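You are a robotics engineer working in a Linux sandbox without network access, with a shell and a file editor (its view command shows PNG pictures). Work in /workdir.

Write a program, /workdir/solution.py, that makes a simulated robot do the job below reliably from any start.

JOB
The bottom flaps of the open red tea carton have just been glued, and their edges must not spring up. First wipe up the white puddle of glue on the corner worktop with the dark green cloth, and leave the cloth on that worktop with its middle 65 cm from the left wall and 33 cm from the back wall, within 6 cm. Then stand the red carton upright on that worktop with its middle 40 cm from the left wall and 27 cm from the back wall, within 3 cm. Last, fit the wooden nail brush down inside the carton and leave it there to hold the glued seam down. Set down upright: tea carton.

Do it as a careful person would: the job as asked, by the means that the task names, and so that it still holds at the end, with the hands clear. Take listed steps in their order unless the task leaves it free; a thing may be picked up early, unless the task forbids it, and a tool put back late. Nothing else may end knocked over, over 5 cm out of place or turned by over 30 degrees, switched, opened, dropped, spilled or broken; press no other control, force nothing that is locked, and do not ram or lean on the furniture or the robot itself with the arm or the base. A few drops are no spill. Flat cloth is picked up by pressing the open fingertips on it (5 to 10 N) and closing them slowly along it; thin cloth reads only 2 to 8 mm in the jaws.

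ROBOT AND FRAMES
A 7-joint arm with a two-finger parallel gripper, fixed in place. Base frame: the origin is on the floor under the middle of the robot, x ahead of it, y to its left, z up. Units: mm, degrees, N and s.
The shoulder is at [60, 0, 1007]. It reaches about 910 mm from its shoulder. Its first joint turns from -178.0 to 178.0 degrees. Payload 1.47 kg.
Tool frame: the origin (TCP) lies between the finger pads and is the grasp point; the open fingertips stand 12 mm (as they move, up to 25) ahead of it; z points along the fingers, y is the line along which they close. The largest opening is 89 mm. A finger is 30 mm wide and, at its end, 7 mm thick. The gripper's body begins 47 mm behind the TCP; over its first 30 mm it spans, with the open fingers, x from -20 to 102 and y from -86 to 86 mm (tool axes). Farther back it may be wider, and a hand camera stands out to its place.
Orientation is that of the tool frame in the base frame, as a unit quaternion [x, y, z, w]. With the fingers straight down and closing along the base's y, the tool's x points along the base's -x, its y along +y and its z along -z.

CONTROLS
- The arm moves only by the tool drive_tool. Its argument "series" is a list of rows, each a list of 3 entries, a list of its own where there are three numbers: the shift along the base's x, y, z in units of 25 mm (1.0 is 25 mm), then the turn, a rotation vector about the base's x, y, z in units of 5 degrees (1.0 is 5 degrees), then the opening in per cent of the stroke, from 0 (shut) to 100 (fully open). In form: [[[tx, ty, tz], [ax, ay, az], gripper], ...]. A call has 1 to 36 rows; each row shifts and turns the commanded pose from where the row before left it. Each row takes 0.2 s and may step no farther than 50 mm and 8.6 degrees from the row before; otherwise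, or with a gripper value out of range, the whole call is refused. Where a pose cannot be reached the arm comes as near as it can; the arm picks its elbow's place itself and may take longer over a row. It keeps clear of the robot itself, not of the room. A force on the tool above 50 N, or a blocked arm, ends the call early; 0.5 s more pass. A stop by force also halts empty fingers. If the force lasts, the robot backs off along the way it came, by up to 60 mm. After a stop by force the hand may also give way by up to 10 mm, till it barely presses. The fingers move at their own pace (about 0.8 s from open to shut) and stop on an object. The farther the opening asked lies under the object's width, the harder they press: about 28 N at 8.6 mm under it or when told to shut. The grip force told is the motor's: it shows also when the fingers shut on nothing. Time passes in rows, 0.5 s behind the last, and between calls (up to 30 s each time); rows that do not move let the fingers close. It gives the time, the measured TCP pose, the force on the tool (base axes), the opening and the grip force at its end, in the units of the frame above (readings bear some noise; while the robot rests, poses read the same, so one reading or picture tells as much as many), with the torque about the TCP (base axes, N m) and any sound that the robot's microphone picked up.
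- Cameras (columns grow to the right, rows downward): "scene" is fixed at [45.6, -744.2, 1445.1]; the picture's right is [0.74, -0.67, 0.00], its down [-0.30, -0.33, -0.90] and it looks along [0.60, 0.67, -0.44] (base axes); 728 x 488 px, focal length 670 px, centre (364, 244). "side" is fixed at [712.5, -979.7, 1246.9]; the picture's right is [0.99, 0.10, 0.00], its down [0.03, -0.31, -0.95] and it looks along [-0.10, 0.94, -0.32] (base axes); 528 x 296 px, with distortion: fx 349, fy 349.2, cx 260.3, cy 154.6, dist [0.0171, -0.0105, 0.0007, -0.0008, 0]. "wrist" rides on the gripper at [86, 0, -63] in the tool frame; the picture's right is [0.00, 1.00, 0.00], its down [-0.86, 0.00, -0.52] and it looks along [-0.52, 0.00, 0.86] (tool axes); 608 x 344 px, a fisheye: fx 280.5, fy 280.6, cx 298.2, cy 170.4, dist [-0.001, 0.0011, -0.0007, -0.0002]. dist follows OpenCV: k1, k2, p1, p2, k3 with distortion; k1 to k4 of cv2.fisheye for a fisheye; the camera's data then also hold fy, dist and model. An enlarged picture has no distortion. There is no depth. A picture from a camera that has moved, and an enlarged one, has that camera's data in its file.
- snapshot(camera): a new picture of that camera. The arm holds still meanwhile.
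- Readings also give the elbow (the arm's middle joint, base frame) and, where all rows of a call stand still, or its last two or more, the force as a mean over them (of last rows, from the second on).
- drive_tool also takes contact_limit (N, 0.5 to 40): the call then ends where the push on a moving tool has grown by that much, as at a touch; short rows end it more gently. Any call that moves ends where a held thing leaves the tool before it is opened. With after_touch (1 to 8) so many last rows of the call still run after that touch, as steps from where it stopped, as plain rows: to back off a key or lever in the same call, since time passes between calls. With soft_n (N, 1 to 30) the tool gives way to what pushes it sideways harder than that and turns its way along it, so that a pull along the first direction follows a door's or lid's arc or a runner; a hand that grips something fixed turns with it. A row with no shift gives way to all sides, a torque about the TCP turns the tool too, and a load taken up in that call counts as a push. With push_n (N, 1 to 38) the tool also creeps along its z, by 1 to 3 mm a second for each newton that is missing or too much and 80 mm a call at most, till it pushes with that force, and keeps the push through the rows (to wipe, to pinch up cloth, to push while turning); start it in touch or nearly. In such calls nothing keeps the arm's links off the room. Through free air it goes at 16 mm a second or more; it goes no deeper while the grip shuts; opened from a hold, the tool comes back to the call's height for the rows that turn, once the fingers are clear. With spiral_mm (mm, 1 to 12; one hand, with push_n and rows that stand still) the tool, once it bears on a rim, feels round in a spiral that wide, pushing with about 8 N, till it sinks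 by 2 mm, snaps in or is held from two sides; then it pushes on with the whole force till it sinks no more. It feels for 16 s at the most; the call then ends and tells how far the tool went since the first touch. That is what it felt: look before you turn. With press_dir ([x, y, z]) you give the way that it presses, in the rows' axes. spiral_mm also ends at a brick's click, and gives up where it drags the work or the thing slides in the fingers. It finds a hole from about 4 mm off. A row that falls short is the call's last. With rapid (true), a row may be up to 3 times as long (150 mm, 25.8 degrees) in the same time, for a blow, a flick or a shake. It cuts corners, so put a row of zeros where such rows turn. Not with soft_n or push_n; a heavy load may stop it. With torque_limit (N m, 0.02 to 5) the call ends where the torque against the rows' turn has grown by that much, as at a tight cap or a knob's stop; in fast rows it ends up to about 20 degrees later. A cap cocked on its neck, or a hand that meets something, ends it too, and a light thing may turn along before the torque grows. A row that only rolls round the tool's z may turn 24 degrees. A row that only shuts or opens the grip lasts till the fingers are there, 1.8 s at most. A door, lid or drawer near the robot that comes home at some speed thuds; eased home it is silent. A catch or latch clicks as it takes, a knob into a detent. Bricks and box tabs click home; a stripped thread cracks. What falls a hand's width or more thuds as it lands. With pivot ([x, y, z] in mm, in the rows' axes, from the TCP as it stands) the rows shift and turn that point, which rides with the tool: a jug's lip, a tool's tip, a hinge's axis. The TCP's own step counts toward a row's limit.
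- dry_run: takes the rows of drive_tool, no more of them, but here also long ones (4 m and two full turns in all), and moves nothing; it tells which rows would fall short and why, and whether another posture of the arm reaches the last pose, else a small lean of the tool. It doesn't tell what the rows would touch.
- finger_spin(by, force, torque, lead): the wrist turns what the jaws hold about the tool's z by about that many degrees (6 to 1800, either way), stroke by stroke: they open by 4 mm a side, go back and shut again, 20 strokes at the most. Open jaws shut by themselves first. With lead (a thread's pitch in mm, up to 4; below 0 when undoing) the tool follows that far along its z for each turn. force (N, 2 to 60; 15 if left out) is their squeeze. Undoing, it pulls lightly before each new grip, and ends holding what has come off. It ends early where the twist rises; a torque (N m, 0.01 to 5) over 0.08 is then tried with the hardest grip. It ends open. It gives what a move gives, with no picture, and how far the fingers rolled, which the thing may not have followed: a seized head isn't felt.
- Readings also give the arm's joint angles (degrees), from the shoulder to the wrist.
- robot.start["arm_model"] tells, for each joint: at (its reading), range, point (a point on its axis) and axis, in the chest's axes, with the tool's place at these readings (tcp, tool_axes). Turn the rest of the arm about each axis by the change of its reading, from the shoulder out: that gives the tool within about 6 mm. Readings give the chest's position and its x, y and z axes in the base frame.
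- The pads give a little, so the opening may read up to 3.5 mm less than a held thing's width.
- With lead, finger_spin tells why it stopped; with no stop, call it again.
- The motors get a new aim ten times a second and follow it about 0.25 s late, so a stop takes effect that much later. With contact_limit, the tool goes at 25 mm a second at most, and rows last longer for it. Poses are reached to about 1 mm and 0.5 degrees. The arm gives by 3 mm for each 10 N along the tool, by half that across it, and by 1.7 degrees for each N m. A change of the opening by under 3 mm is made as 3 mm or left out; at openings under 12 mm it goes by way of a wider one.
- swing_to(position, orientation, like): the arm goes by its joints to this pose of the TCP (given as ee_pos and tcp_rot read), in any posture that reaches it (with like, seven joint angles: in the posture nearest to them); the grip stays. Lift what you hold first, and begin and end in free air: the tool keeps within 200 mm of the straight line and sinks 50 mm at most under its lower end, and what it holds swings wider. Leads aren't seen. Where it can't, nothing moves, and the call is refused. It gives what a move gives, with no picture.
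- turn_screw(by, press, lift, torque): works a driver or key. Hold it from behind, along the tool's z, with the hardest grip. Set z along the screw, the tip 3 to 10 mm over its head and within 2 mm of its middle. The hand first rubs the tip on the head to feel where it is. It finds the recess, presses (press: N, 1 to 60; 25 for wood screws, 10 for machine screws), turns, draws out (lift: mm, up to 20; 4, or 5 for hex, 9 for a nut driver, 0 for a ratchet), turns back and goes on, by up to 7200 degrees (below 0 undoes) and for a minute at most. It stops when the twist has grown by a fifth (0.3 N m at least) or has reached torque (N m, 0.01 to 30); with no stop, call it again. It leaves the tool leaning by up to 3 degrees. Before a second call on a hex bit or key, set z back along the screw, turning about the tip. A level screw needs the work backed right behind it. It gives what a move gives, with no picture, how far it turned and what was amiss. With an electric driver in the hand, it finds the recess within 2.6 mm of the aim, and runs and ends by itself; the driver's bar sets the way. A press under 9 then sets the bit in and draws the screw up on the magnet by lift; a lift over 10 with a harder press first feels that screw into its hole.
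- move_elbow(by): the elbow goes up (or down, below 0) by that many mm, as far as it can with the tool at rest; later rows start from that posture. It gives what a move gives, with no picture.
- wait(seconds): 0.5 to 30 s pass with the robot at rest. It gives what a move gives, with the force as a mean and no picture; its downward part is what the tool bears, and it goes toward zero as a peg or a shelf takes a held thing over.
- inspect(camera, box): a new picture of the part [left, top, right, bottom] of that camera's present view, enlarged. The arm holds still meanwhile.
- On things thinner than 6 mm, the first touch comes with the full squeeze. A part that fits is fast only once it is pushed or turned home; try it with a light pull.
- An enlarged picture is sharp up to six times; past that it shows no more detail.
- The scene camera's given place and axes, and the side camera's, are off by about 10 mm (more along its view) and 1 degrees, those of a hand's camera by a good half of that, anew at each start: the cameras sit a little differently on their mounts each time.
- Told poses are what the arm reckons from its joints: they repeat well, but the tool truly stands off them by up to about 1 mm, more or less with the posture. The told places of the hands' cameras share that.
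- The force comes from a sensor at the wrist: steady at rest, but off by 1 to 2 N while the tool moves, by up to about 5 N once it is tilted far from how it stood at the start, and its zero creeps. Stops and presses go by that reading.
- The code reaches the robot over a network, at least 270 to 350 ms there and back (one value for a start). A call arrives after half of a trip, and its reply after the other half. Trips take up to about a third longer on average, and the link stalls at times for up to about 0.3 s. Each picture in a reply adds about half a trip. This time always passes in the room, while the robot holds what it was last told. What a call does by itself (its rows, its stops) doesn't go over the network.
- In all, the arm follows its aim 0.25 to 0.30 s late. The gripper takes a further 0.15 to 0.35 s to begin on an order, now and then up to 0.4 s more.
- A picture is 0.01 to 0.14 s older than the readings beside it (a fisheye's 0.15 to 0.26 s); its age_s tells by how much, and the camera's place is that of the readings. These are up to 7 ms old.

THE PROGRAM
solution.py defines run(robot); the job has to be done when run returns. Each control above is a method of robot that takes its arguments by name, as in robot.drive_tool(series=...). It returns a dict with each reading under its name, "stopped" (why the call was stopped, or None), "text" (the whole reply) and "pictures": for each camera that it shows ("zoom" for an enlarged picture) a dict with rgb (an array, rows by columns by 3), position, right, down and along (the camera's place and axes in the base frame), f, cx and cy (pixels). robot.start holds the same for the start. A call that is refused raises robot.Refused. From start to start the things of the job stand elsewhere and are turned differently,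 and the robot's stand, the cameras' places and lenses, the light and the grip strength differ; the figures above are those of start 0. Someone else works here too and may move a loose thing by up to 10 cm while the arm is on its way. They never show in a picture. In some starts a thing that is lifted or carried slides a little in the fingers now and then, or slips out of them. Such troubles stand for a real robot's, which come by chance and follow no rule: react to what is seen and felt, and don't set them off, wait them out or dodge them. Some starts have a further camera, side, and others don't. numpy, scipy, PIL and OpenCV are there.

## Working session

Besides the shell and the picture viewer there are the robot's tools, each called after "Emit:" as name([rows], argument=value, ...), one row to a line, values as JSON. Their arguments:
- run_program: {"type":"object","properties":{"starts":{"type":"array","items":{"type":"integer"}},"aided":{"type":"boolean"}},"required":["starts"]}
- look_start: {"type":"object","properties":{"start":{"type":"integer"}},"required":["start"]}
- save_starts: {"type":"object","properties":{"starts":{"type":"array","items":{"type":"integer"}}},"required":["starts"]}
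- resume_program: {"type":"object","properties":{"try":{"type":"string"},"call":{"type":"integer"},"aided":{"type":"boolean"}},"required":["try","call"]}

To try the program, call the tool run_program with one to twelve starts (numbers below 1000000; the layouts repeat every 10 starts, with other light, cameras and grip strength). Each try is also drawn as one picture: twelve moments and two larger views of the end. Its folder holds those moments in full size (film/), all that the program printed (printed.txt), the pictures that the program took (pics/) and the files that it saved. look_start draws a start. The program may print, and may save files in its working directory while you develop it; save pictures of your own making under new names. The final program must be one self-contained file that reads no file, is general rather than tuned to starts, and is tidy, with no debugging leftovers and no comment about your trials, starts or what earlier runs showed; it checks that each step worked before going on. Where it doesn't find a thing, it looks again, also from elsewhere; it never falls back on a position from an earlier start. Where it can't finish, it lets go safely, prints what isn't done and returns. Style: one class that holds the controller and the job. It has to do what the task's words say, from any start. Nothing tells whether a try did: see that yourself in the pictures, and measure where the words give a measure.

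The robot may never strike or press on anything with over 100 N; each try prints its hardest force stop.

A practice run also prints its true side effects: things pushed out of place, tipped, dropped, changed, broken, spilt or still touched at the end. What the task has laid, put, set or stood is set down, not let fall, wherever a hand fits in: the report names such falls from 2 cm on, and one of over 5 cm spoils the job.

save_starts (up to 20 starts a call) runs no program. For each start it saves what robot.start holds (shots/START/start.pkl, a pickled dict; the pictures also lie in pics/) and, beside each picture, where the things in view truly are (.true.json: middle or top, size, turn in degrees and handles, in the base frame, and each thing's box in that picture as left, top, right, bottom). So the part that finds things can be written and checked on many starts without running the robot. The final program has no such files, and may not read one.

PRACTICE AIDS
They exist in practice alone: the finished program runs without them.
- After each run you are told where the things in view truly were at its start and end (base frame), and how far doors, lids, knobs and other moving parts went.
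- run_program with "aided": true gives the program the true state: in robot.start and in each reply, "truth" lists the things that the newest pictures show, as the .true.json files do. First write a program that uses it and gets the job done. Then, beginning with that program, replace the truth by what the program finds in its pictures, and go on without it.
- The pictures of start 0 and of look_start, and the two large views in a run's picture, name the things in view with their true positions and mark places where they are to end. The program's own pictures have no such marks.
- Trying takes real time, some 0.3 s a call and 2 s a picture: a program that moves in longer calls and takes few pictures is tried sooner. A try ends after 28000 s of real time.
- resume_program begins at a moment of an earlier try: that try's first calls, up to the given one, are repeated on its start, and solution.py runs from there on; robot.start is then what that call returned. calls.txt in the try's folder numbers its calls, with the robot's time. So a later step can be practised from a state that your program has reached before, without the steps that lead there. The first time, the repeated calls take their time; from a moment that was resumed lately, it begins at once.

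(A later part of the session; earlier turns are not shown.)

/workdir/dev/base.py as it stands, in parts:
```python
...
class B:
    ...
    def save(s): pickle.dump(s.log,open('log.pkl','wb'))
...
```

```bash
cd /workdir && cat > /tmp/sheet.py <<'EOF'
import sys, glob, os
from PIL import Image, ImageDraw
def sheet(files, out, cols=3, w=520):
    ims=[]
    for f in files:
        im=Image.open(f).convert('RGB')
        h=int(im.height*w/im.width)
        im=im.resize((w,h))
        ImageDraw.Draw(im).text((4,4),'/'.join(f.split('/')[-3:]),fill=(255,255,0))
        ims.append(im)
    h=max(i.height for i in ims)
    rows=(len(ims)+cols-1)//cols
    S=Image.new('RGB',(cols*w,rows*h))
    for k,i in enumerate(ims): S.paste(i,((k%cols)*w,(k//cols)*h))
    S.save(out)
if __name__=='__main__':
    sheet(sys.argv[3:], sys.argv[1], int(sys.argv[2]))
EOF
python3 /tmp/sheet.py /tmp/s9058.png 3 $(for n in 082 086 091 110 114 116 122 133 138 143 160 168; do echo runs/029_start9058/pics/${n}_wrist.png; done)
for d in runs/029_*; do echo $d $(ls $d/pics | grep wrist.png | cut -c1-3 | tr '\n' ' '); done
```

```text
runs/029_start10059 000 003 008 011 013 019 021 024 026 029 032 036 063 065 068 070 075 088 090 096 110 118 120
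runs/029_start1050 000 004 006 009 011 014 016 019 021 024 027 031 058 060 063 065 070 083 085 089 092 095 098 115 124 126
runs/029_start2051 000 004 006 009 011 014 016 019 021 024 027 031 058 060 063 065 072 075 078 081 094 098 102 118 126 128
runs/029_start3052 000 004 006 009 011 014 016 019 021 024 027 031 058 060 063 065 069 082 085 088 105 113 116
runs/029_start4053 000 004 006 009 011 014 016 019 021 024 027 030 058 060 063 065 072 080 083 086 099 101 105 118 120 123 141 149 151
runs/029_start5054 000 003 006 009 011 014 016 019 021 024 027 031 059 061 064 066 070 083 087 092 095 098 101 118 129 131
runs/029_start6055 000 004 006 009 011 014 016 019 021 024 027 031 058 060 063 065 070 083 085 092 094 113 121 123
runs/029_start7056 000 004 006 009 011 014 016 019 021 024 027 031 058 060 063 065 069 082 084 088 104 115 117
runs/029_start8057 000 003 006 009 011 014 016 019 021 024 027 030 058 060 063 065 069 082 086 090 106 115 117
runs/029_start9058 000 003 006 009 011 014 016 019 021 024 027 031 058 060 063 065 069 082 086 091 110 114 116 122 133 138 143 160 168 170
```

View /tmp/s9058.png

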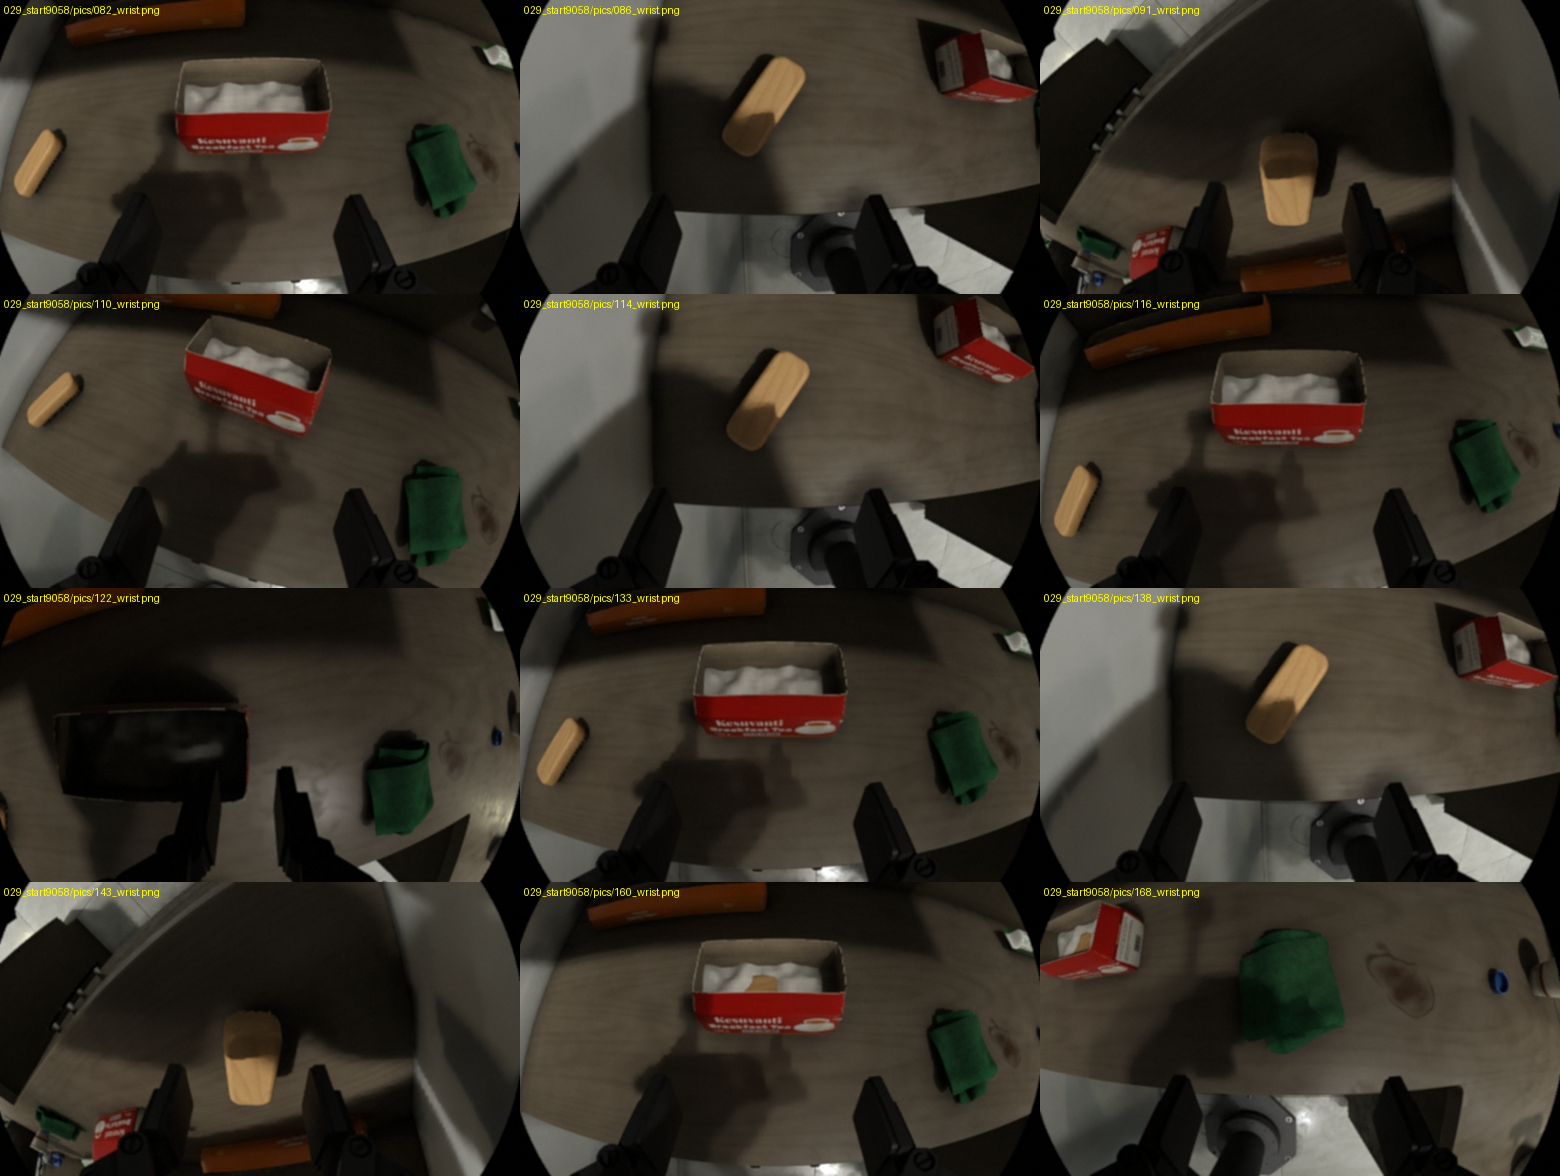

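```bash
cd /workdir && python3 - <<'EOF'
from PIL import Image, ImageDraw
import glob
fs=sorted(glob.glob('runs/029_start9058/film/*.png'))[7:12]
ims=[Image.open(f).convert('RGB') for f in fs]
print([i.size for i in ims])
S=Image.new('RGB',(1560,840))
for k,(f,i) in enumerate(zip(fs,ims)):
    w,h=i.size
    c=i.crop((int(w*.25),int(h*.25),int(w*.68),int(h*.78))).resize((520,420))
    ImageDraw.Draw(c).text((4,4),f.split('/')[-1],fill=(255,255,0))
    S.paste(c,((k%3)*520,(k//3)*420))
S.save('/tmp/f9058.png')
EOF
grep -n "def " solution.py | sed -n 1,140p
```

```text
[(640, 400), (640, 400), (640, 400), (640, 400), (640, 400)]
66:    def __init__(self, robot):
81:    def turn(vector):
86:    def turn_between(before, after):
91:    def heading(azimuth):
95:    def azimuth(vector):
98:    def hand(self, yaw, lean=0.0, towards=-90.0):
103:    def yaw_and_tilt(self, rotation):
109:    def to_room(self, point):
112:    def shift_frame(self, origin, yaw=0.0):
118:    def pose(self):
122:    def joints(self):
126:    def shoulder(self):
131:    def chain(self, joints):
144:    def track(self, joints, pose, rounds=2, free=np.ones(7)):
156:    def posture(self, pose):
167:    def tip_length(opening):
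171:    def body_balls(self, joints, opening, load):
187:    def clearance(self, joints, opening, load=(), touch=()):
201:    def between(self, start, goal, stride=30.0, swivel=7.5):
212:    def drive(self, rows, **options):
223:    def still(self, openings):
226:    def follow(self, poses, stride=30.0, swivel=7.5, **options):
235:    def is_at(self, pose):
239:    def set_opening(self, opening, steps=1):
245:    def swing(self, pose):
255:    def rehearse(self, joints, poses, opening, load=(), touch=(), floor=-np.inf):
273:    def routes(start, goal, heights, loaded):
288:    def detours(self, start, goal):
298:    def best_route(self, joints, goal, opening, load=(), touch=(), heights=(0, 120, 160), search=False):
317:    def awkwardness(joints):
322:    def hub(self):
327:    def go(self, goal, then=((), ())):
332:        def weigh(joints):
343:    def least_room(self):
347:    def go_home(self):
363:    def viewing_pose(self, target, yaw, lean, distance, towards=None):
369:    def look_at(self, target, choices):
381:    def camera(self, view):
387:    def project(self, view, points):
398:    def on_level(self, view, pixels, height):
410:    def prepare(self, picture, on_hand=True):
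429:    def look(self):
432:    def sample(self, view, image, points):
440:    def grid(middle, reach, pitch):
448:    def contours(mask):
453:    def green_patch(self, view):
466:    def middle_of(outline):
470:    def furniture_yaw(self, views, middle):
488:    def other_glances(self):
498:    def face_the_worktop(self, hand_view):
509:    def first_views(self, cloth):
523:    def white_patches(self, view):
542:    def puddle_outline(self, view, near, within):
557:    def find_puddle(self, views):
568:    def calibrate(self, views, puddle):
575:        def shapes(guess):
585:        def misfit(guess):
597:    def steps(self, views, shade, line, across, places, width):
611:    def find_walls(self, views, puddle):
613:        def pooled(rise, seen):
644:    def survey(self):
669:    def ramp(values, low, high):
672:    def tint(self, log):
676:    def likeness(self, view, name):
699:    def surface(rings, pitch):
712:    def skin(self, name):
720:    def layers(self, view, name, blur):
726:    def cover(self, view, name, placing, blur=0.6, every=1):
738:    def settle(self, views, name, place, start, rough):
742:        def cost(numbers):
751:    def patches(self, view, name):
767:    def best_fit(self, views, name, place, starts):
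774:    def locate(self, view, name):
776:        def resting(numbers):
791:    def note_fallen_brush(self, views):
795:        def lying(height):
798:        def leaning(numbers):
821:    def locate_cloth(self, view):
832:    def note(self, name, views, least, beyond=0.0):
845:    def note_things(self, views):
849:    def close_views(self, name):
856:    def search(self, name):
876:    def search_fallen_brush(self):
889:    def find(self, name):
895:    def is_in_place(self, name):
899:    def overview(self, spot):
902:    def without(self, view, names):
911:    def is_still_there(self, name):
929:    def raised(pose, by):
933:    def backed(pose, by):
937:    def relative(pose, placing):
942:    def pose_for(placing, in_hand):
948:    def load(name, in_hand):
955:    def holds(self):
960:    def choose(self, name, plans):
970:        def standing_room(plan):
980:        def moving_room(plan):
1000:    def approach(self, name, plans):
1020:    def take(self, name, plan):
1028:    def lift(self, name, in_hand):
1039:    def carry(self, goal, heights):
1054:    def lower(self, poses, stride):
1064:    def load_height(self):
1070:    def put_down(self):
1080:    def let_go(self):
1086:    def withdraw(self):
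1097:    def cloth_plans(self, middle, _):
1104:    def take_cloth(self):
1118:    def wiping_lanes(self, glue):
1135:    def wipe(self, glue):
1139:        def room(yaw):
1159:    def glue_left(self, puddle):
1178:    def lay_cloth(self):
1189:    def wipe_up(self, puddle):
1204:    def carton_plans(self, middle, rotation, goal):
1219:    def move_carton(self, goal):
1226:    def stand_carton(self):
1240:    def entry(self, in_hand, outwards):
1257:    def brush_grips(self, middle, rotation, along):
1272:    def is_in_carton(self, point):
1276:    def brush_plans(self, middle, rotation):
1287:    def aside_plans(self, middle, rotation):
1296:    def lay_brush_aside(self):
1308:    def insert_brush(self, plan):
1324:    def feel_into_carton(self):
1340:    def move_brush(self):
1354:    def fit_brush(self):
1369:    def check_places(self):
1374:    def stand_clear(self):
1384:    def work(self):
1401:def run(robot):
```

View /tmp/f9058.png

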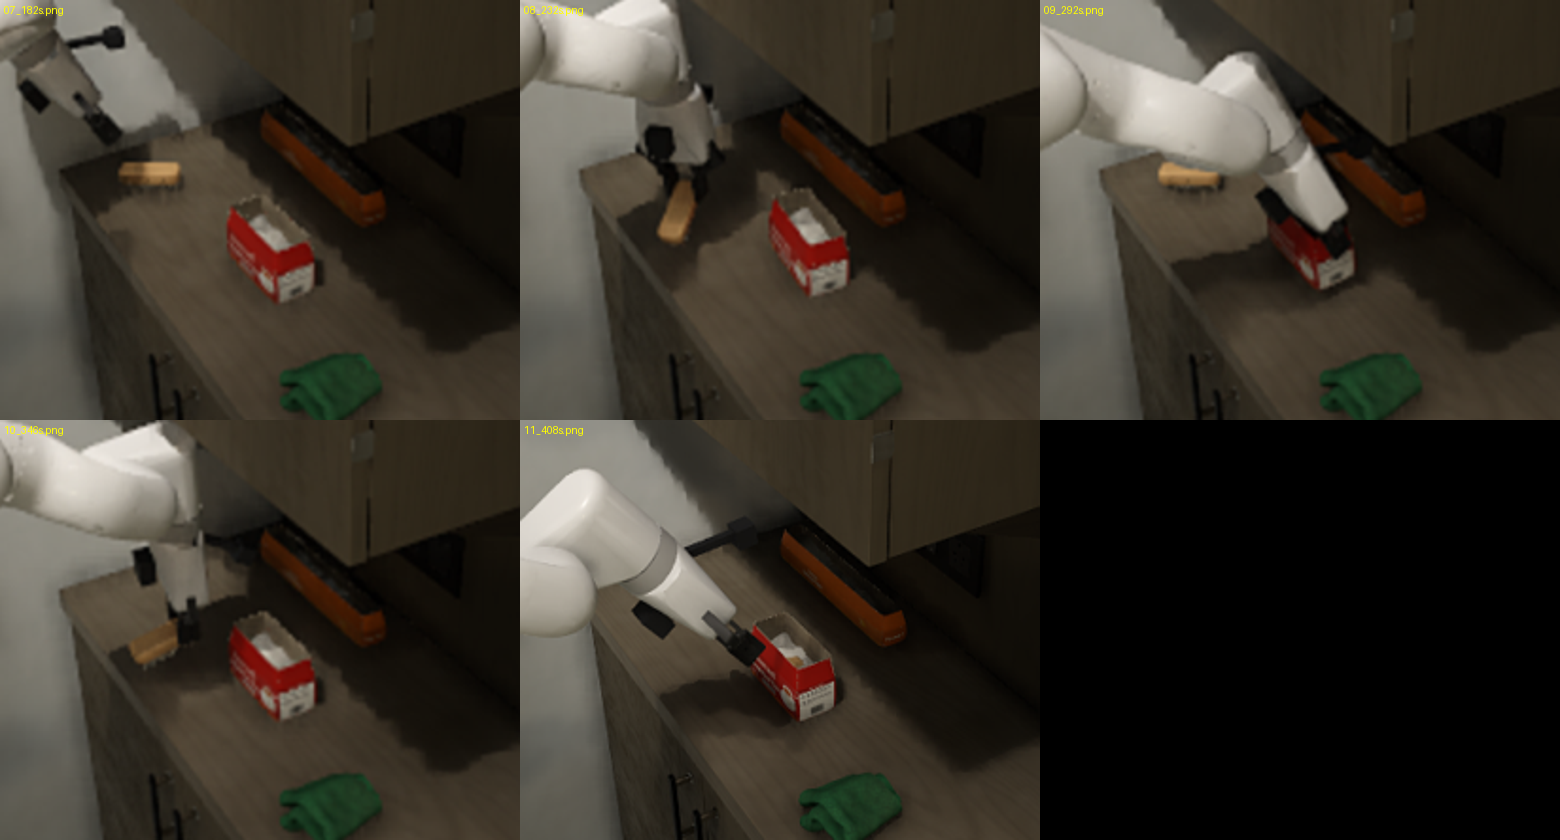

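```bash
cd /workdir && sed -n 885,1402p solution.py
```

```text
                    return True
        self.things.pop("brush", None)
        return False

    def find(self, name):
        """The middle of a thing, freshly measured."""
        if not self.search(name):
            raise RuntimeError(f"the {name} is not to be found")
        return self.things[name][0]

    def is_in_place(self, name):
        goal, slack = PLACES[name]
        return np.linalg.norm((self.things[name][0] - goal)[:2]) < slack

    def overview(self, spot):
        return self.look_at(np.r_[spot, 0], [(yaw, lean, 310) for lean in (48, 38) for yaw in (90, 115, 65)])

    def without(self, view, names):
        """A copy of a picture in which the pixels that should show some things count as hidden."""
        free = view["free"].copy()
        for middle, rotation, size in (self.things[name] for name in names):
            corners = np.array(list(itertools.product(np.linspace(-0.5, 0.5, 5), repeat=3))) * (size + 14)
            outline = self.project(view, middle + corners @ rotation.T)
            cv2.fillConvexPoly(free, cv2.convexHull(outline.astype(np.int32)), 0)
        return {**{key: value for key, value in view.items() if isinstance(key, str)}, "free": free}

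    def is_still_there(self, name):
        """Takes a last look from just over a thing; if it has left its place, finds the new one."""
        if name == "brush" and self.brush_fell:
            return True     # One picture does not measure it; if it has gone, the fingers will tell.
        view, before = self.look(), self.things[name][0]
        if name == "carton":
            # From above it shows too little red to be measured, but red beside it gives a move away.
            strays = self.patches(self.without(view, [name]), name)
            if not any(area > 400 and middle[1] < -135 for middle, area in strays):
                return True
        elif self.note(name, [view], 0.4 if name == "cloth" else 0.7):
            return np.linalg.norm(self.things[name][0] - before) < (20 if name == "cloth" else 4)
        self.find(name)
        return False

    # ------------------------------------------------------------------ taking and leaving things

    @staticmethod
    def raised(pose, by):
        return pose[0] + by * UP, pose[1]

    @staticmethod
    def backed(pose, by):
        return pose[0] - by * pose[1][:, 2], pose[1]

    @staticmethod
    def relative(pose, placing):
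        """A thing's placing as seen from the tool at a pose."""
        return (placing[0] - pose[0]) @ pose[1], pose[1].T @ placing[1]

    @staticmethod
    def pose_for(placing, in_hand):
        """The tool's pose that brings a held thing to a placing."""
        rotation = placing[1] @ in_hand[1].T
        return placing[0] - rotation @ in_hand[0], rotation

    @staticmethod
    def load(name, in_hand):
        """Balls that stand for a held thing. A rigid one's have radii below 0: it needs less room than the arm."""
        if name == "cloth":
            return np.array([(x, 0, 12, 28) for x in (-30, 0, 30)], float)
        points = np.array(list(itertools.product(np.linspace(-0.5, 0.5, 7), (-0.5, 0, 0.5), (-0.5, 0.5))))
        return np.c_[in_hand[0] + (points * SIZES[name]) @ in_hand[1].T, np.full(len(points), -6)]

    def holds(self):
        """Whether the opening still fits the thing that was taken."""
        low, high = GRIP_WIDTHS[self.held]
        return low < self.state["grip_width"] < high

    def choose(self, name, plans):
        """The plan for moving a thing that leaves the most room at the least cost; None if none can be done.

        A plan is a dict. "ready" and "grip" are the poses before and at the grasp, "in_hand" is the thing's placing
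        in the tool's frame, "over" the pose to which it is carried at one of some "heights", "down" the poses that
        lower it "onto" something, and "cost" how much clearance (mm) a better plan is worth. "within" names what the
        thing is in from the beginning, if anything.
        """
        opening, home = OPENINGS[name], self.posture(self.hub)

        def standing_room(plan):
            load = self.load(name, plan["in_hand"])
            checks = [(plan["ready"], (), (), 8), (plan["grip"], (), (name,), 0),
                      (plan["over"], load, (name, plan.get("within")), 0)]
            postures = [self.posture(check[0]) for check in checks]
            if any(joints is None for joints in postures):
                return -np.inf
            return min(AMPLE, *(self.clearance(joints, opening, load, touch) + bonus
                                for joints, (_, load, touch, bonus) in zip(postures, checks)))

        def moving_room(plan):
            load, touch = self.load(name, plan["in_hand"]), (name, plan.get("within"))
            joints = self.best_route(home, plan["ready"], opening)[1]
            lifted = self.raised(plan["grip"], LIFTS[name])
            taking, joints = self.rehearse(joints, [plan["grip"], lifted], opening, (), (name,))
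            carrying, joints, _ = self.best_route(joints, plan["over"], opening / 2, load, touch, plan["heights"])
            leaving, joints = self.rehearse(joints, plan["down"], opening / 2, load, (name, "worktop", plan["onto"]))
            return min(taking, carrying, leaving), self.awkwardness(joints)

        best, best_merit = None, -np.inf
        rated = [(room - plan["cost"], room, plan) for plan in plans for room in [standing_room(plan)] if room >= TIGHT]
        for hope, room, plan in sorted(rated, key=lambda item: -item[0])[:24]:
            if hope <= best_merit + 1:
                break
            moving, awkwardness = moving_room(plan)
            merit = min(room, moving) - plan["cost"] - awkwardness
            if moving >= TIGHT and merit > best_merit:
                best, best_merit = plan, merit
        return best

    def approach(self, name, plans):
        """Brings the open hand just before a thing, following it if it has moved; gives the plan, or None.

        plans(middle, rotation) gives the ways to take the thing and move it.
        """
        last = None
        for _ in range(5):
            place = self.things[name][0]
            confirmed = last is not None and np.linalg.norm(place - last) < 10
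            plan, last = self.choose(name, plans(*self.things[name][:2])), place
            if plan is None:
                return None
            self.set_opening(OPENINGS[name])
            if not self.go(plan["ready"], then=([plan["grip"]], (name,))):
                self.withdraw()
                self.find(name)
            elif confirmed or self.is_still_there(name):
                return plan
        raise RuntimeError(f"the hand does not get to the {name}")

    def take(self, name, plan):
        """Grips the carton or the brush that the hand stands before and lifts it; tells whether it is in the hand."""
        if not self.follow([plan["grip"]], stride=3, contact_limit=3):
            self.withdraw()
            return False
        self.set_opening(SQUEEZES[name], steps=6)
        return self.lift(name, plan["in_hand"])

    def lift(self, name, in_hand):
        """Lifts what the fingers have shut on; lets go again if that is not the thing."""
        self.held, self.in_hand = name, in_hand
        if self.holds():
            self.follow([self.raised(self.pose, LIFTS[name])], stride=6)
        if not self.holds():
            self.let_go()
            return False
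        del self.things[name]
        return True

    def carry(self, goal, heights):
        """Carries the held thing to a pose; tells whether it is there. If not, the hand ends empty."""
        load, width = self.load(self.held, self.in_hand), self.state["grip_width"]
        for _ in range(4):
            least, _, poses = self.best_route(self.joints, goal, width, load, (), heights, search=True)
            if least < 0:
                break
            arrived = self.follow(poses, stride=18, swivel=5)
            if not self.holds():
                break
            if arrived:
                return True
        self.put_down()
        return False

    def lower(self, poses, stride):
        """Lowers the held thing through some poses till it meets something, or leaves the fingers for good."""
        for pose in poses:
            for _ in range(3):
                arrived = self.follow([pose], stride=stride, swivel=2, contact_limit=3)
                if "left the tool" not in (self.state["stopped"] or "") or not self.holds():
                    break
            if not arrived:
                return

    def load_height(self):
        """How far the held thing should be over the worktop."""
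        position, rotation = self.pose
        balls = self.load(self.held, self.in_hand)
        return np.min((position + balls[:, :3] @ rotation.T)[:, 2] - np.maximum(balls[:, 3], 0))

    def put_down(self):
        """Lowers the held thing till it rests, lets go and draws back. Notes where it should now be."""
        name = self.held
        if self.holds():
            self.lower([self.raised(self.pose, -max(self.load_height(), 0) - 7)], 4 if name == "cloth" else 2)
        position, rotation = self.pose
        middle, yaw = position + rotation @ self.in_hand[0], self.azimuth(rotation @ self.in_hand[1][:, 0])
        self.things[name] = (np.r_[middle[:2], SIZES[name][2] / 2], self.turn(yaw * UP), SIZES[name])
        self.let_go()

    def let_go(self):
        self.brush_fell |= self.held == "brush" and not self.holds()
        self.set_opening(RELEASES[self.held], steps=10 if self.held == "cloth" else 3)
        self.held = None
        self.withdraw()

    def withdraw(self):
        """Draws the hand back from the things, along its fingers or straight up, as far as there is room."""
        touch = tuple(self.things)
        enough = min(TIGHT, self.clearance(self.joints, self.opening, (), touch) - 1)
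        for by, move in itertools.product((65, 50, 35, 20), (self.backed, self.raised)):
            if self.rehearse(self.joints, [move(self.pose, by)], self.opening, (), touch)[0] >= enough:
                self.follow([move(self.pose, by)], stride=8)
                return

    # ------------------------------------------------------------------ the glue and the cloth

    def cloth_plans(self, middle, _):
        spot, over = middle * (1, 1, 0), (CLOTH_GOAL + 75 * UP, self.hand(90))
        for yaw in range(-30, 211, 30):
            yield {"ready": (spot + 90 * UP, self.hand(yaw)), "grip": (spot + 28 * UP, self.hand(yaw)),
                   "in_hand": (np.zeros(3), np.eye(3)), "over": over, "heights": CLOTH_HEIGHTS,
                   "down": [], "onto": "worktop", "cost": abs(yaw - 90) / 30}

    def take_cloth(self):
        """Presses the open fingertips on the cloth and pinches it up; tells whether it hangs in the hand."""
        self.find("cloth")
        plan = self.approach("cloth", self.cloth_plans)
        if plan is None:
            raise RuntimeError("the hand has no room to take the cloth")
        self.follow([self.raised(plan["grip"], 40)])
        self.follow([self.raised(plan["grip"], -12)], stride=3, contact_limit=5)
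        for _ in range(3):
            width = self.state["grip_width"]
            if not self.drive(self.still([width] * 3 + list(np.arange(width - 3.4, 0, -3.4)) + [0] * 4), push_n=7):
                break
        return self.lift("cloth", plan["in_hand"])

    def wiping_lanes(self, glue):
        """Corners of a path that covers the glue to and fro, lengthwise, crosswise and lengthwise again."""
        low, high = glue.min(axis=0)[:2] - 8, glue.max(axis=0)[:2] + 8
        low[1] = max(low[1], 50 - WORKTOP_DEPTH)
        corners = []
        for along in (0, 1, 0):
            across = 1 - along
            lanes = np.linspace(low[across] + 8, high[across] - 8, int(np.ceil((high - low)[across] / 24)))
            ends = [low[along], high[along]]
            if corners:
                lanes = sorted(lanes, key=lambda lane: abs(lane - corners[-1][across]))
                ends.sort(key=lambda end: abs(end - corners[-1][along]))
            for index, lane in enumerate(lanes):
                for end in ends[::-1] if index % 2 else ends:
                    corners.append(np.array([end, lane, 0] if along == 0 else [lane, end, 0]))
        return corners

    def wipe(self, glue):
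        """Rubs the held cloth over the glue with a steady push; tells whether it did so to the end."""
        corners, load = self.wiping_lanes(glue), self.load("cloth", self.in_hand)

        def room(yaw):
            postures = [self.posture((corner + 35 * UP, self.hand(yaw))) for corner in corners]
            return min(-np.inf if joints is None else self.clearance(joints, 20, load, ("worktop",))
                       for joints in postures)

        rotation = self.hand(max((90, 60, 120, 30, 150, 0, 180), key=lambda yaw: min(room(yaw), AMPLE)))
        middle = np.mean(corners, axis=0)
        if not self.carry((middle + 75 * UP, rotation), CLOTH_HEIGHTS):
            return False
        self.lower([(middle + 20 * UP, rotation)], stride=3)
        path = [middle]
        for corner in corners + [middle]:
            path += list(np.linspace(path[-1], corner, int(np.linalg.norm(corner - path[-1]) / 16) + 2)[1:])
        stopped = not self.holds() or self.drive([(step, np.zeros(3), 0) for step in np.diff(path, axis=0)], push_n=6)
        if self.holds():
            self.follow([(np.r_[self.pose[0][:2], 80], rotation)], stride=8)
        if not self.holds():
            self.put_down()
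        return not stopped

    def glue_left(self, puddle):
        """Points round the puddle's place that are still pale in pictures from two sides, or None if it is clean."""
        middle = self.middle_of(puddle[:, :2])
        points = self.grid(middle, np.ptp(puddle[:, :2], axis=0) / 2 + 45, 1.5)
        pale = []
        for yaws in ((90, 70, 110), (160, 20, 140)):
            view = self.look_at(middle, [(yaw, lean, 210, -90) for yaw in yaws for lean in (25, 35, 15)])
            if view:
                log = self.sample(self.without(view, self.things), view["log"], points)
                brown = log[..., 0] - log[..., 2]
                shade = log[..., 2] - 2 * brown
                usual = cv2.medianBlur(np.nan_to_num(40 * shade + 50).clip(0, 255).astype(np.uint8), 61) / 40 - 1.25
                pale.append(np.minimum(shade - usual, 4 * (np.nanmedian(brown) - brown)))
        if not pale:
            raise RuntimeError("the wiped place cannot be looked at")
        on_worktop = points[..., 1] > 12 - WORKTOP_DEPTH
        glue = ndimage.binary_opening((np.min(pale, axis=0) > 0.35) & on_worktop, np.ones((2, 2)))
        return points[glue] if glue.sum() > 12 else None

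    def lay_cloth(self):
        """Moves the cloth till it is seen to lie in its place."""
        for _ in range(ATTEMPTS):
            if self.held and self.carry((CLOTH_GOAL + 75 * UP, self.pose[1]), CLOTH_HEIGHTS):
                self.put_down()
            self.find("cloth")
            if self.is_in_place("cloth"):
                return
            self.take_cloth()
        raise RuntimeError("the cloth does not get to its place")

    def wipe_up(self, puddle):
        """Wipes till no glue is seen and leaves the cloth in its place."""
        glue = puddle
        for _ in range(3):
            if not any((self.held or self.take_cloth()) and self.wipe(glue) for _ in range(ATTEMPTS)):
                raise RuntimeError("the cloth does not stay in the hand")
            self.lay_cloth()
            left = self.glue_left(puddle)
            if left is None:
                return
            glue = np.vstack([puddle, left])
        self.undone.append("wiping off the last pale patches, which three wipes have left")

    # ------------------------------------------------------------------ the carton

    def carton_plans(self, middle, rotation, goal):
        """Ways to pinch an end wall of the carton and stand it at a goal, best lengthwise along the back wall."""
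        yaw = self.azimuth(rotation[:, 0])
        nearest = round(yaw / 180) * 180
        for lean, final_yaw, end, side in itertools.product((24, 33, 14, 42), {nearest, yaw}, (1, -1), (1, -1)):
            outwards, across = end * rotation[:, 0], side * rotation[:, 1]
            tool = self.hand(self.azimuth(across), lean, self.azimuth(-across))
            grip = (middle + 64 * outwards - 2 * across + (32.7 + 0.1 * lean) * UP,
                    self.turn(WALL_SLOPE * np.cross(outwards, UP)) @ tool)
            in_hand = self.relative(grip, (middle, rotation))
            down = self.pose_for((np.r_[goal[:2], middle[2]], self.turn(final_yaw * UP)), in_hand)
            yield {"ready": self.backed(grip, 52), "grip": grip, "in_hand": in_hand,
                   "over": self.raised(down, LIFTS["carton"]), "heights": (0, grip[0][2] + 46),
                   "down": [down], "onto": "worktop", "cost": abs(lean - 25) / 6 + abs(final_yaw - nearest) / 8}

    def move_carton(self, goal):
        """Takes the carton and stands it at a goal; tells whether there was room to try."""
        plan = self.approach("carton", lambda middle, rotation: self.carton_plans(middle, rotation, goal))
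        if plan and self.take("carton", plan) and self.carry(plan["over"], plan["heights"]):
            self.put_down()
        return plan is not None

    def stand_carton(self):
        """Moves the carton till it is seen to stand in its place."""
        for _ in range(ATTEMPTS + 1):
            self.find("carton")
            if self.is_in_place("carton"):
                return
            if not self.move_carton(CARTON_GOAL):
                if "brush" not in self.things:
                    raise RuntimeError("the hand has no room to move the carton")
                self.lay_brush_aside()
        raise RuntimeError("the carton does not get to its place")

    # ------------------------------------------------------------------ the brush

    def entry(self, in_hand, outwards):
        """The tool's poses that swing the brush's free end down into the carton; its held end points outwards.

        At the first the brush hangs level over the mouth. At the others it is as low as the fingers, which are too
        wide for the mouth, let it go.
        """
        middle, _, (_, _, rim) = self.things["carton"]
        level = np.column_stack([outwards, np.cross(UP, outwards), UP])
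        poses = []
        for tilt, reach, height, gap in ((0, 47, rim + 9, 0), (10, 47, 0, 8), (30, 40, 0, 6), (BRUSH_TILT, 37, 4, 2)):
            rotation = self.turn(tilt * np.cross(outwards, UP)) @ level
            corner = middle * (1, 1, 0) - reach * outwards + height * UP
            position, tool = self.pose_for((corner + rotation @ (SIZES["brush"] * (0.5, 0, 0.5)), rotation), in_hand)
            tips = min((position + tool @ (x, 0, self.tip_length(36)))[2] for x in (-15, 15))
            poses.append((position + max(rim + gap - tips, 0) * UP, tool))
        return poses

    def brush_grips(self, middle, rotation, along):
        """Beginnings of plans that grip the brush some way from its middle; its x then points to the held end.

        Fingers that come a little from the side roll the brush square to themselves as they shut.
        """
        frames = [rotation * signs for signs in ((1, 1, 1), (-1, -1, 1), (1, -1, -1))]
        for frame in (frame for frame in frames if min(frame[2, 0], frame[2, 2]) > -0.2):
            for lean, roll, yaw in itertools.product((15, 25, 5, 35, -8), (0, 15, -15), (0, 180)):
                tool = self.hand(yaw, lean + 35 * frame[2, 0], 0)
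                pads = middle + frame @ (along, 0, (2 if self.brush_fell else 10) + abs(roll * lean) / 150)
                square, grip = (self.backed((pads, frame @ self.turn((by, 0, 0)) @ tool), self.tip_length(36) - 8)
                                for by in (0, roll))
                yield {"ready": self.backed(grip, 45), "grip": grip, "in_hand": self.relative(square, (middle, frame)),
                       "cost": abs(lean - 15) / 5 + abs(roll) * 0.7}

    def is_in_carton(self, point):
        middle, rotation, size = self.things["carton"]
        return np.all(np.abs((point - middle) @ rotation) < size / 2)

    def brush_plans(self, middle, rotation):
        """Ways to bring the brush into the carton; one that leans in it already is only laid flatter."""
        inside = self.is_in_carton(middle)
        for plan, way in itertools.product(self.brush_grips(middle, rotation, 45 if inside else 34), (1, -1)):
            poses = self.entry(plan["in_hand"], way * self.things["carton"][1][:, 0])
            if not inside:
                yield dict(plan, over=poses[0], heights=(0, poses[0][0][2]), down=poses[1:], onto="carton")
            elif np.linalg.norm(self.turn_between(plan["grip"][1], poses[-1][1])) < 60:
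                yield dict(plan, over=self.raised(poses[-1], 12), heights=(0,), down=poses[-1:], onto="carton",
                           within="carton")

    def aside_plans(self, middle, rotation):
        spots = np.array([(225, -365, 17), (220, -200, 17), (590, -170, 17)])
        spots = spots[np.linalg.norm(spots - middle, axis=1) > 40]
        for along, spot, yaw in itertools.product((10, 34), spots, (-90, 0, 90, 180)):
            for plan in self.brush_grips(middle, rotation, along):
                down = self.pose_for((spot, self.turn(yaw * UP)), plan["in_hand"])
                over = self.raised(down, LIFTS["brush"])
                yield dict(plan, over=over, heights=(0, 90, 135), down=[down], onto="worktop")

    def lay_brush_aside(self):
        """Moves the brush to an open part of the worktop, where it is not in the way and is easy to take."""
        away = self.heading(self.azimuth(self.things["carton"][0] - self.find("brush")))
        plan = self.approach("brush", self.aside_plans)
        if plan is None and self.move_carton(self.things["carton"][0] + 70 * away):
            self.find("brush")
            plan = self.approach("brush", self.aside_plans)
        if plan is None:
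            raise RuntimeError("the hand has no room to take the brush")
        if self.take("brush", plan) and self.carry(plan["over"], plan["heights"]):
            self.put_down()

    def insert_brush(self, plan):
        """Carries the brush over the mouth and lowers it in, or back if it sticks; tells whether it went in."""
        if "within" in plan:
            self.lower([plan["over"]], stride=3)
        elif not self.carry(plan["over"], plan["heights"]):
            return False
        self.lower(plan["down"], stride=3)
        if not self.holds() or "within" in plan or self.load_height() < 30:
            self.let_go()
            return True
        self.follow([plan["over"]], stride=6, swivel=3)
        if self.carry(self.raised(plan["grip"], LIFTS["brush"]), plan["heights"]):
            self.put_down()
        self.find("carton")
        return False

    def feel_into_carton(self):
        """Presses the shut fingers lightly down into the carton; gives the height where they meet something, or 0."""
        middle, rotation = self.things["carton"][:2]
        across = self.azimuth(rotation[:, 1]) % 180
        self.set_opening(14)
        tip = self.tip_length(14)
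        for lean in (10, 14, 6):
            tool, spot = self.hand(across, lean), (middle[0], middle[1] + 0.4 * lean)
            high, low = (self.backed((np.r_[spot, height], tool), tip) for height in (118, 20))
            if self.go(high, then=([low], ("carton",))):
                free = self.follow([low], stride=3, contact_limit=4)
                height = (self.pose[0] + tip * tool[:, 2])[2]
                self.follow([high], stride=8)
                return 0 if free else height
        raise RuntimeError("the hand has no room to feel into the carton")

    def move_brush(self):
        """Does the next thing that brings the brush, just seen, into the carton; tells whether it is in."""
        if not self.is_in_place("carton"):
            self.stand_carton()
            return False
        plan = self.approach("brush", self.brush_plans)
        if plan:
            return self.take("brush", plan) and self.insert_brush(plan)
        if self.is_in_carton(self.things["brush"][0]):
            del self.things["brush"]
            return True
        self.lay_brush_aside()
        return False

    def fit_brush(self):
        """Takes the brush by one end and lowers it into the carton, till it is felt to lie flat in there.

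        The carton's contents hide a brush that lies in it, so one that is not to be seen is felt for, too.
        """
        for _ in range(ATTEMPTS):
            if not self.search("brush") or self.move_brush():
                self.find("carton")
                if BRUSH_SEAT[0] < self.feel_into_carton() < BRUSH_SEAT[1]:
                    return
                self.brush_fell = True
        raise RuntimeError("the brush does not get to lie in the carton")

    # ------------------------------------------------------------------ the job

    def check_places(self):
        """Looks once more at the cloth and the carton, and puts back what has left its place."""
        self.lay_cloth()
        self.stand_carton()

    def stand_clear(self):
        """Sets down what the hand may still hold and takes it away from the worktop."""
        try:
            if self.held:
                self.put_down()
            if self.furniture and not self.go_home():
                print("The arm finds no free way back and stays where it is.")
        except self.robot.Refused as trouble:
            print(f"The arm stays where it is: {trouble}.")

    def work(self):
        """Does the steps in their order. Whatever happens, it ends with an empty hand and tells what is not done."""
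        steps = {"wiping up the glue and leaving the cloth in its place": lambda: self.wipe_up(self.survey()),
                 "standing the carton in its place": self.stand_carton,
                 "fitting the brush into the carton": self.fit_brush,
                 "the last check of the cloth's and the carton's place": self.check_places}
        self.undone = list(steps)
        try:
            for name, step in steps.items():
                step()
                self.undone.remove(name)
        except Exception as trouble:
            print(f"Stopped: {trouble}.")
        self.stand_clear()
        print(f"Not done: {'; '.join(self.undone)}." if self.undone else "The job is done.")


def run(robot):
    GlueJob(robot).work()
```

```bash
cd /workdir && python3 /tmp/sheet.py /tmp/s4053.png 3 $(for n in 063 065 072 080 083 086 099 101 105 118 120 123 141 149 151; do echo runs/029_start4053/pics/${n}_wrist.png; done)
python3 /tmp/sheet.py /tmp/s5054.png 3 $(for n in 083 087 092 095 098 101 118 129 131; do echo runs/029_start5054/pics/${n}_wrist.png; done) $(for n in 085 089 092 095 098 115; do echo runs/029_start1050/pics/${n}_wrist.png; done)
python3 /tmp/sheet.py /tmp/s2051.png 3 $(for n in 063 065 072 075 078 081 094 098 102 118 126 128; do echo runs/029_start2051/pics/${n}_wrist.png; done)
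cut -c1-100 runs/029_start4053/calls.txt | sed -n 45,121p | paste - - - -
```

```text
45 132.1 s drive_tool	46 132.5 s snapshot	47 136.7 s drive_tool	48 137.1 s snapshot
49 140.0 s drive_tool	50 143.1 s drive_tool	51 144.5 s swing_to	52 147.8 s drive_tool
53 148.2 s snapshot	54 153.0 s drive_tool	55 155.5 s drive_tool	56 157.9 s drive_tool
57 160.8 s drive_tool	58 163.3 s drive_tool	59 165.7 s drive_tool	60 166.1 s snapshot
61 168.5 s drive_tool	62 168.8 s snapshot	63 171.3 s drive_tool	64 173.8 s drive_tool
65 174.2 s snapshot	66 179.1 s drive_tool	67 181.8 s drive_tool	68 183.5 s drive_tool
69 187.3 s drive_tool	70 190.5 s drive_tool	71 192.7 s drive_tool	72 195.6 s drive_tool
73 198.1 s drive_tool	74 201.0 s drive_tool	75 201.3 s snapshot	76 205.8 s drive_tool
77 206.1 s snapshot	78 209.6 s drive_tool	79 214.1 s drive_tool	80 214.5 s snapshot
81 219.0 s drive_tool	82 221.9 s drive_tool	83 223.8 s drive_tool	84 226.4 s drive_tool
85 228.5 s drive_tool	86 231.4 s drive_tool	87 233.5 s drive_tool	88 239.0 s drive_tool
89 241.1 s swing_to	90 243.9 s drive_tool	91 244.3 s snapshot	92 248.2 s drive_tool
93 248.5 s snapshot	94 252.6 s drive_tool	95 252.9 s snapshot	96 256.6 s drive_tool
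97 262.7 s drive_tool	98 266.9 s drive_tool	99 275.4 s drive_tool	100 277.2 s drive_tool
101 283.0 s drive_tool	102 285.2 s drive_tool	103 288.5 s drive_tool	104 291.4 s drive_tool
105 293.6 s drive_tool	106 295.3 s drive_tool	107 297.4 s drive_tool	108 303.3 s drive_tool
109 306.7 s drive_tool	110 307.0 s snapshot	111 309.7 s drive_tool	112 312.8 s drive_tool
113 319.6 s drive_tool	114 322.7 s drive_tool	115 324.9 s drive_tool	116 328.4 s drive_tool
117 328.8 s snapshot	118 332.1 s drive_tool	119 332.5 s snapshot	120 335.8 s drive_tool
121 337.3 s swing_to			
```

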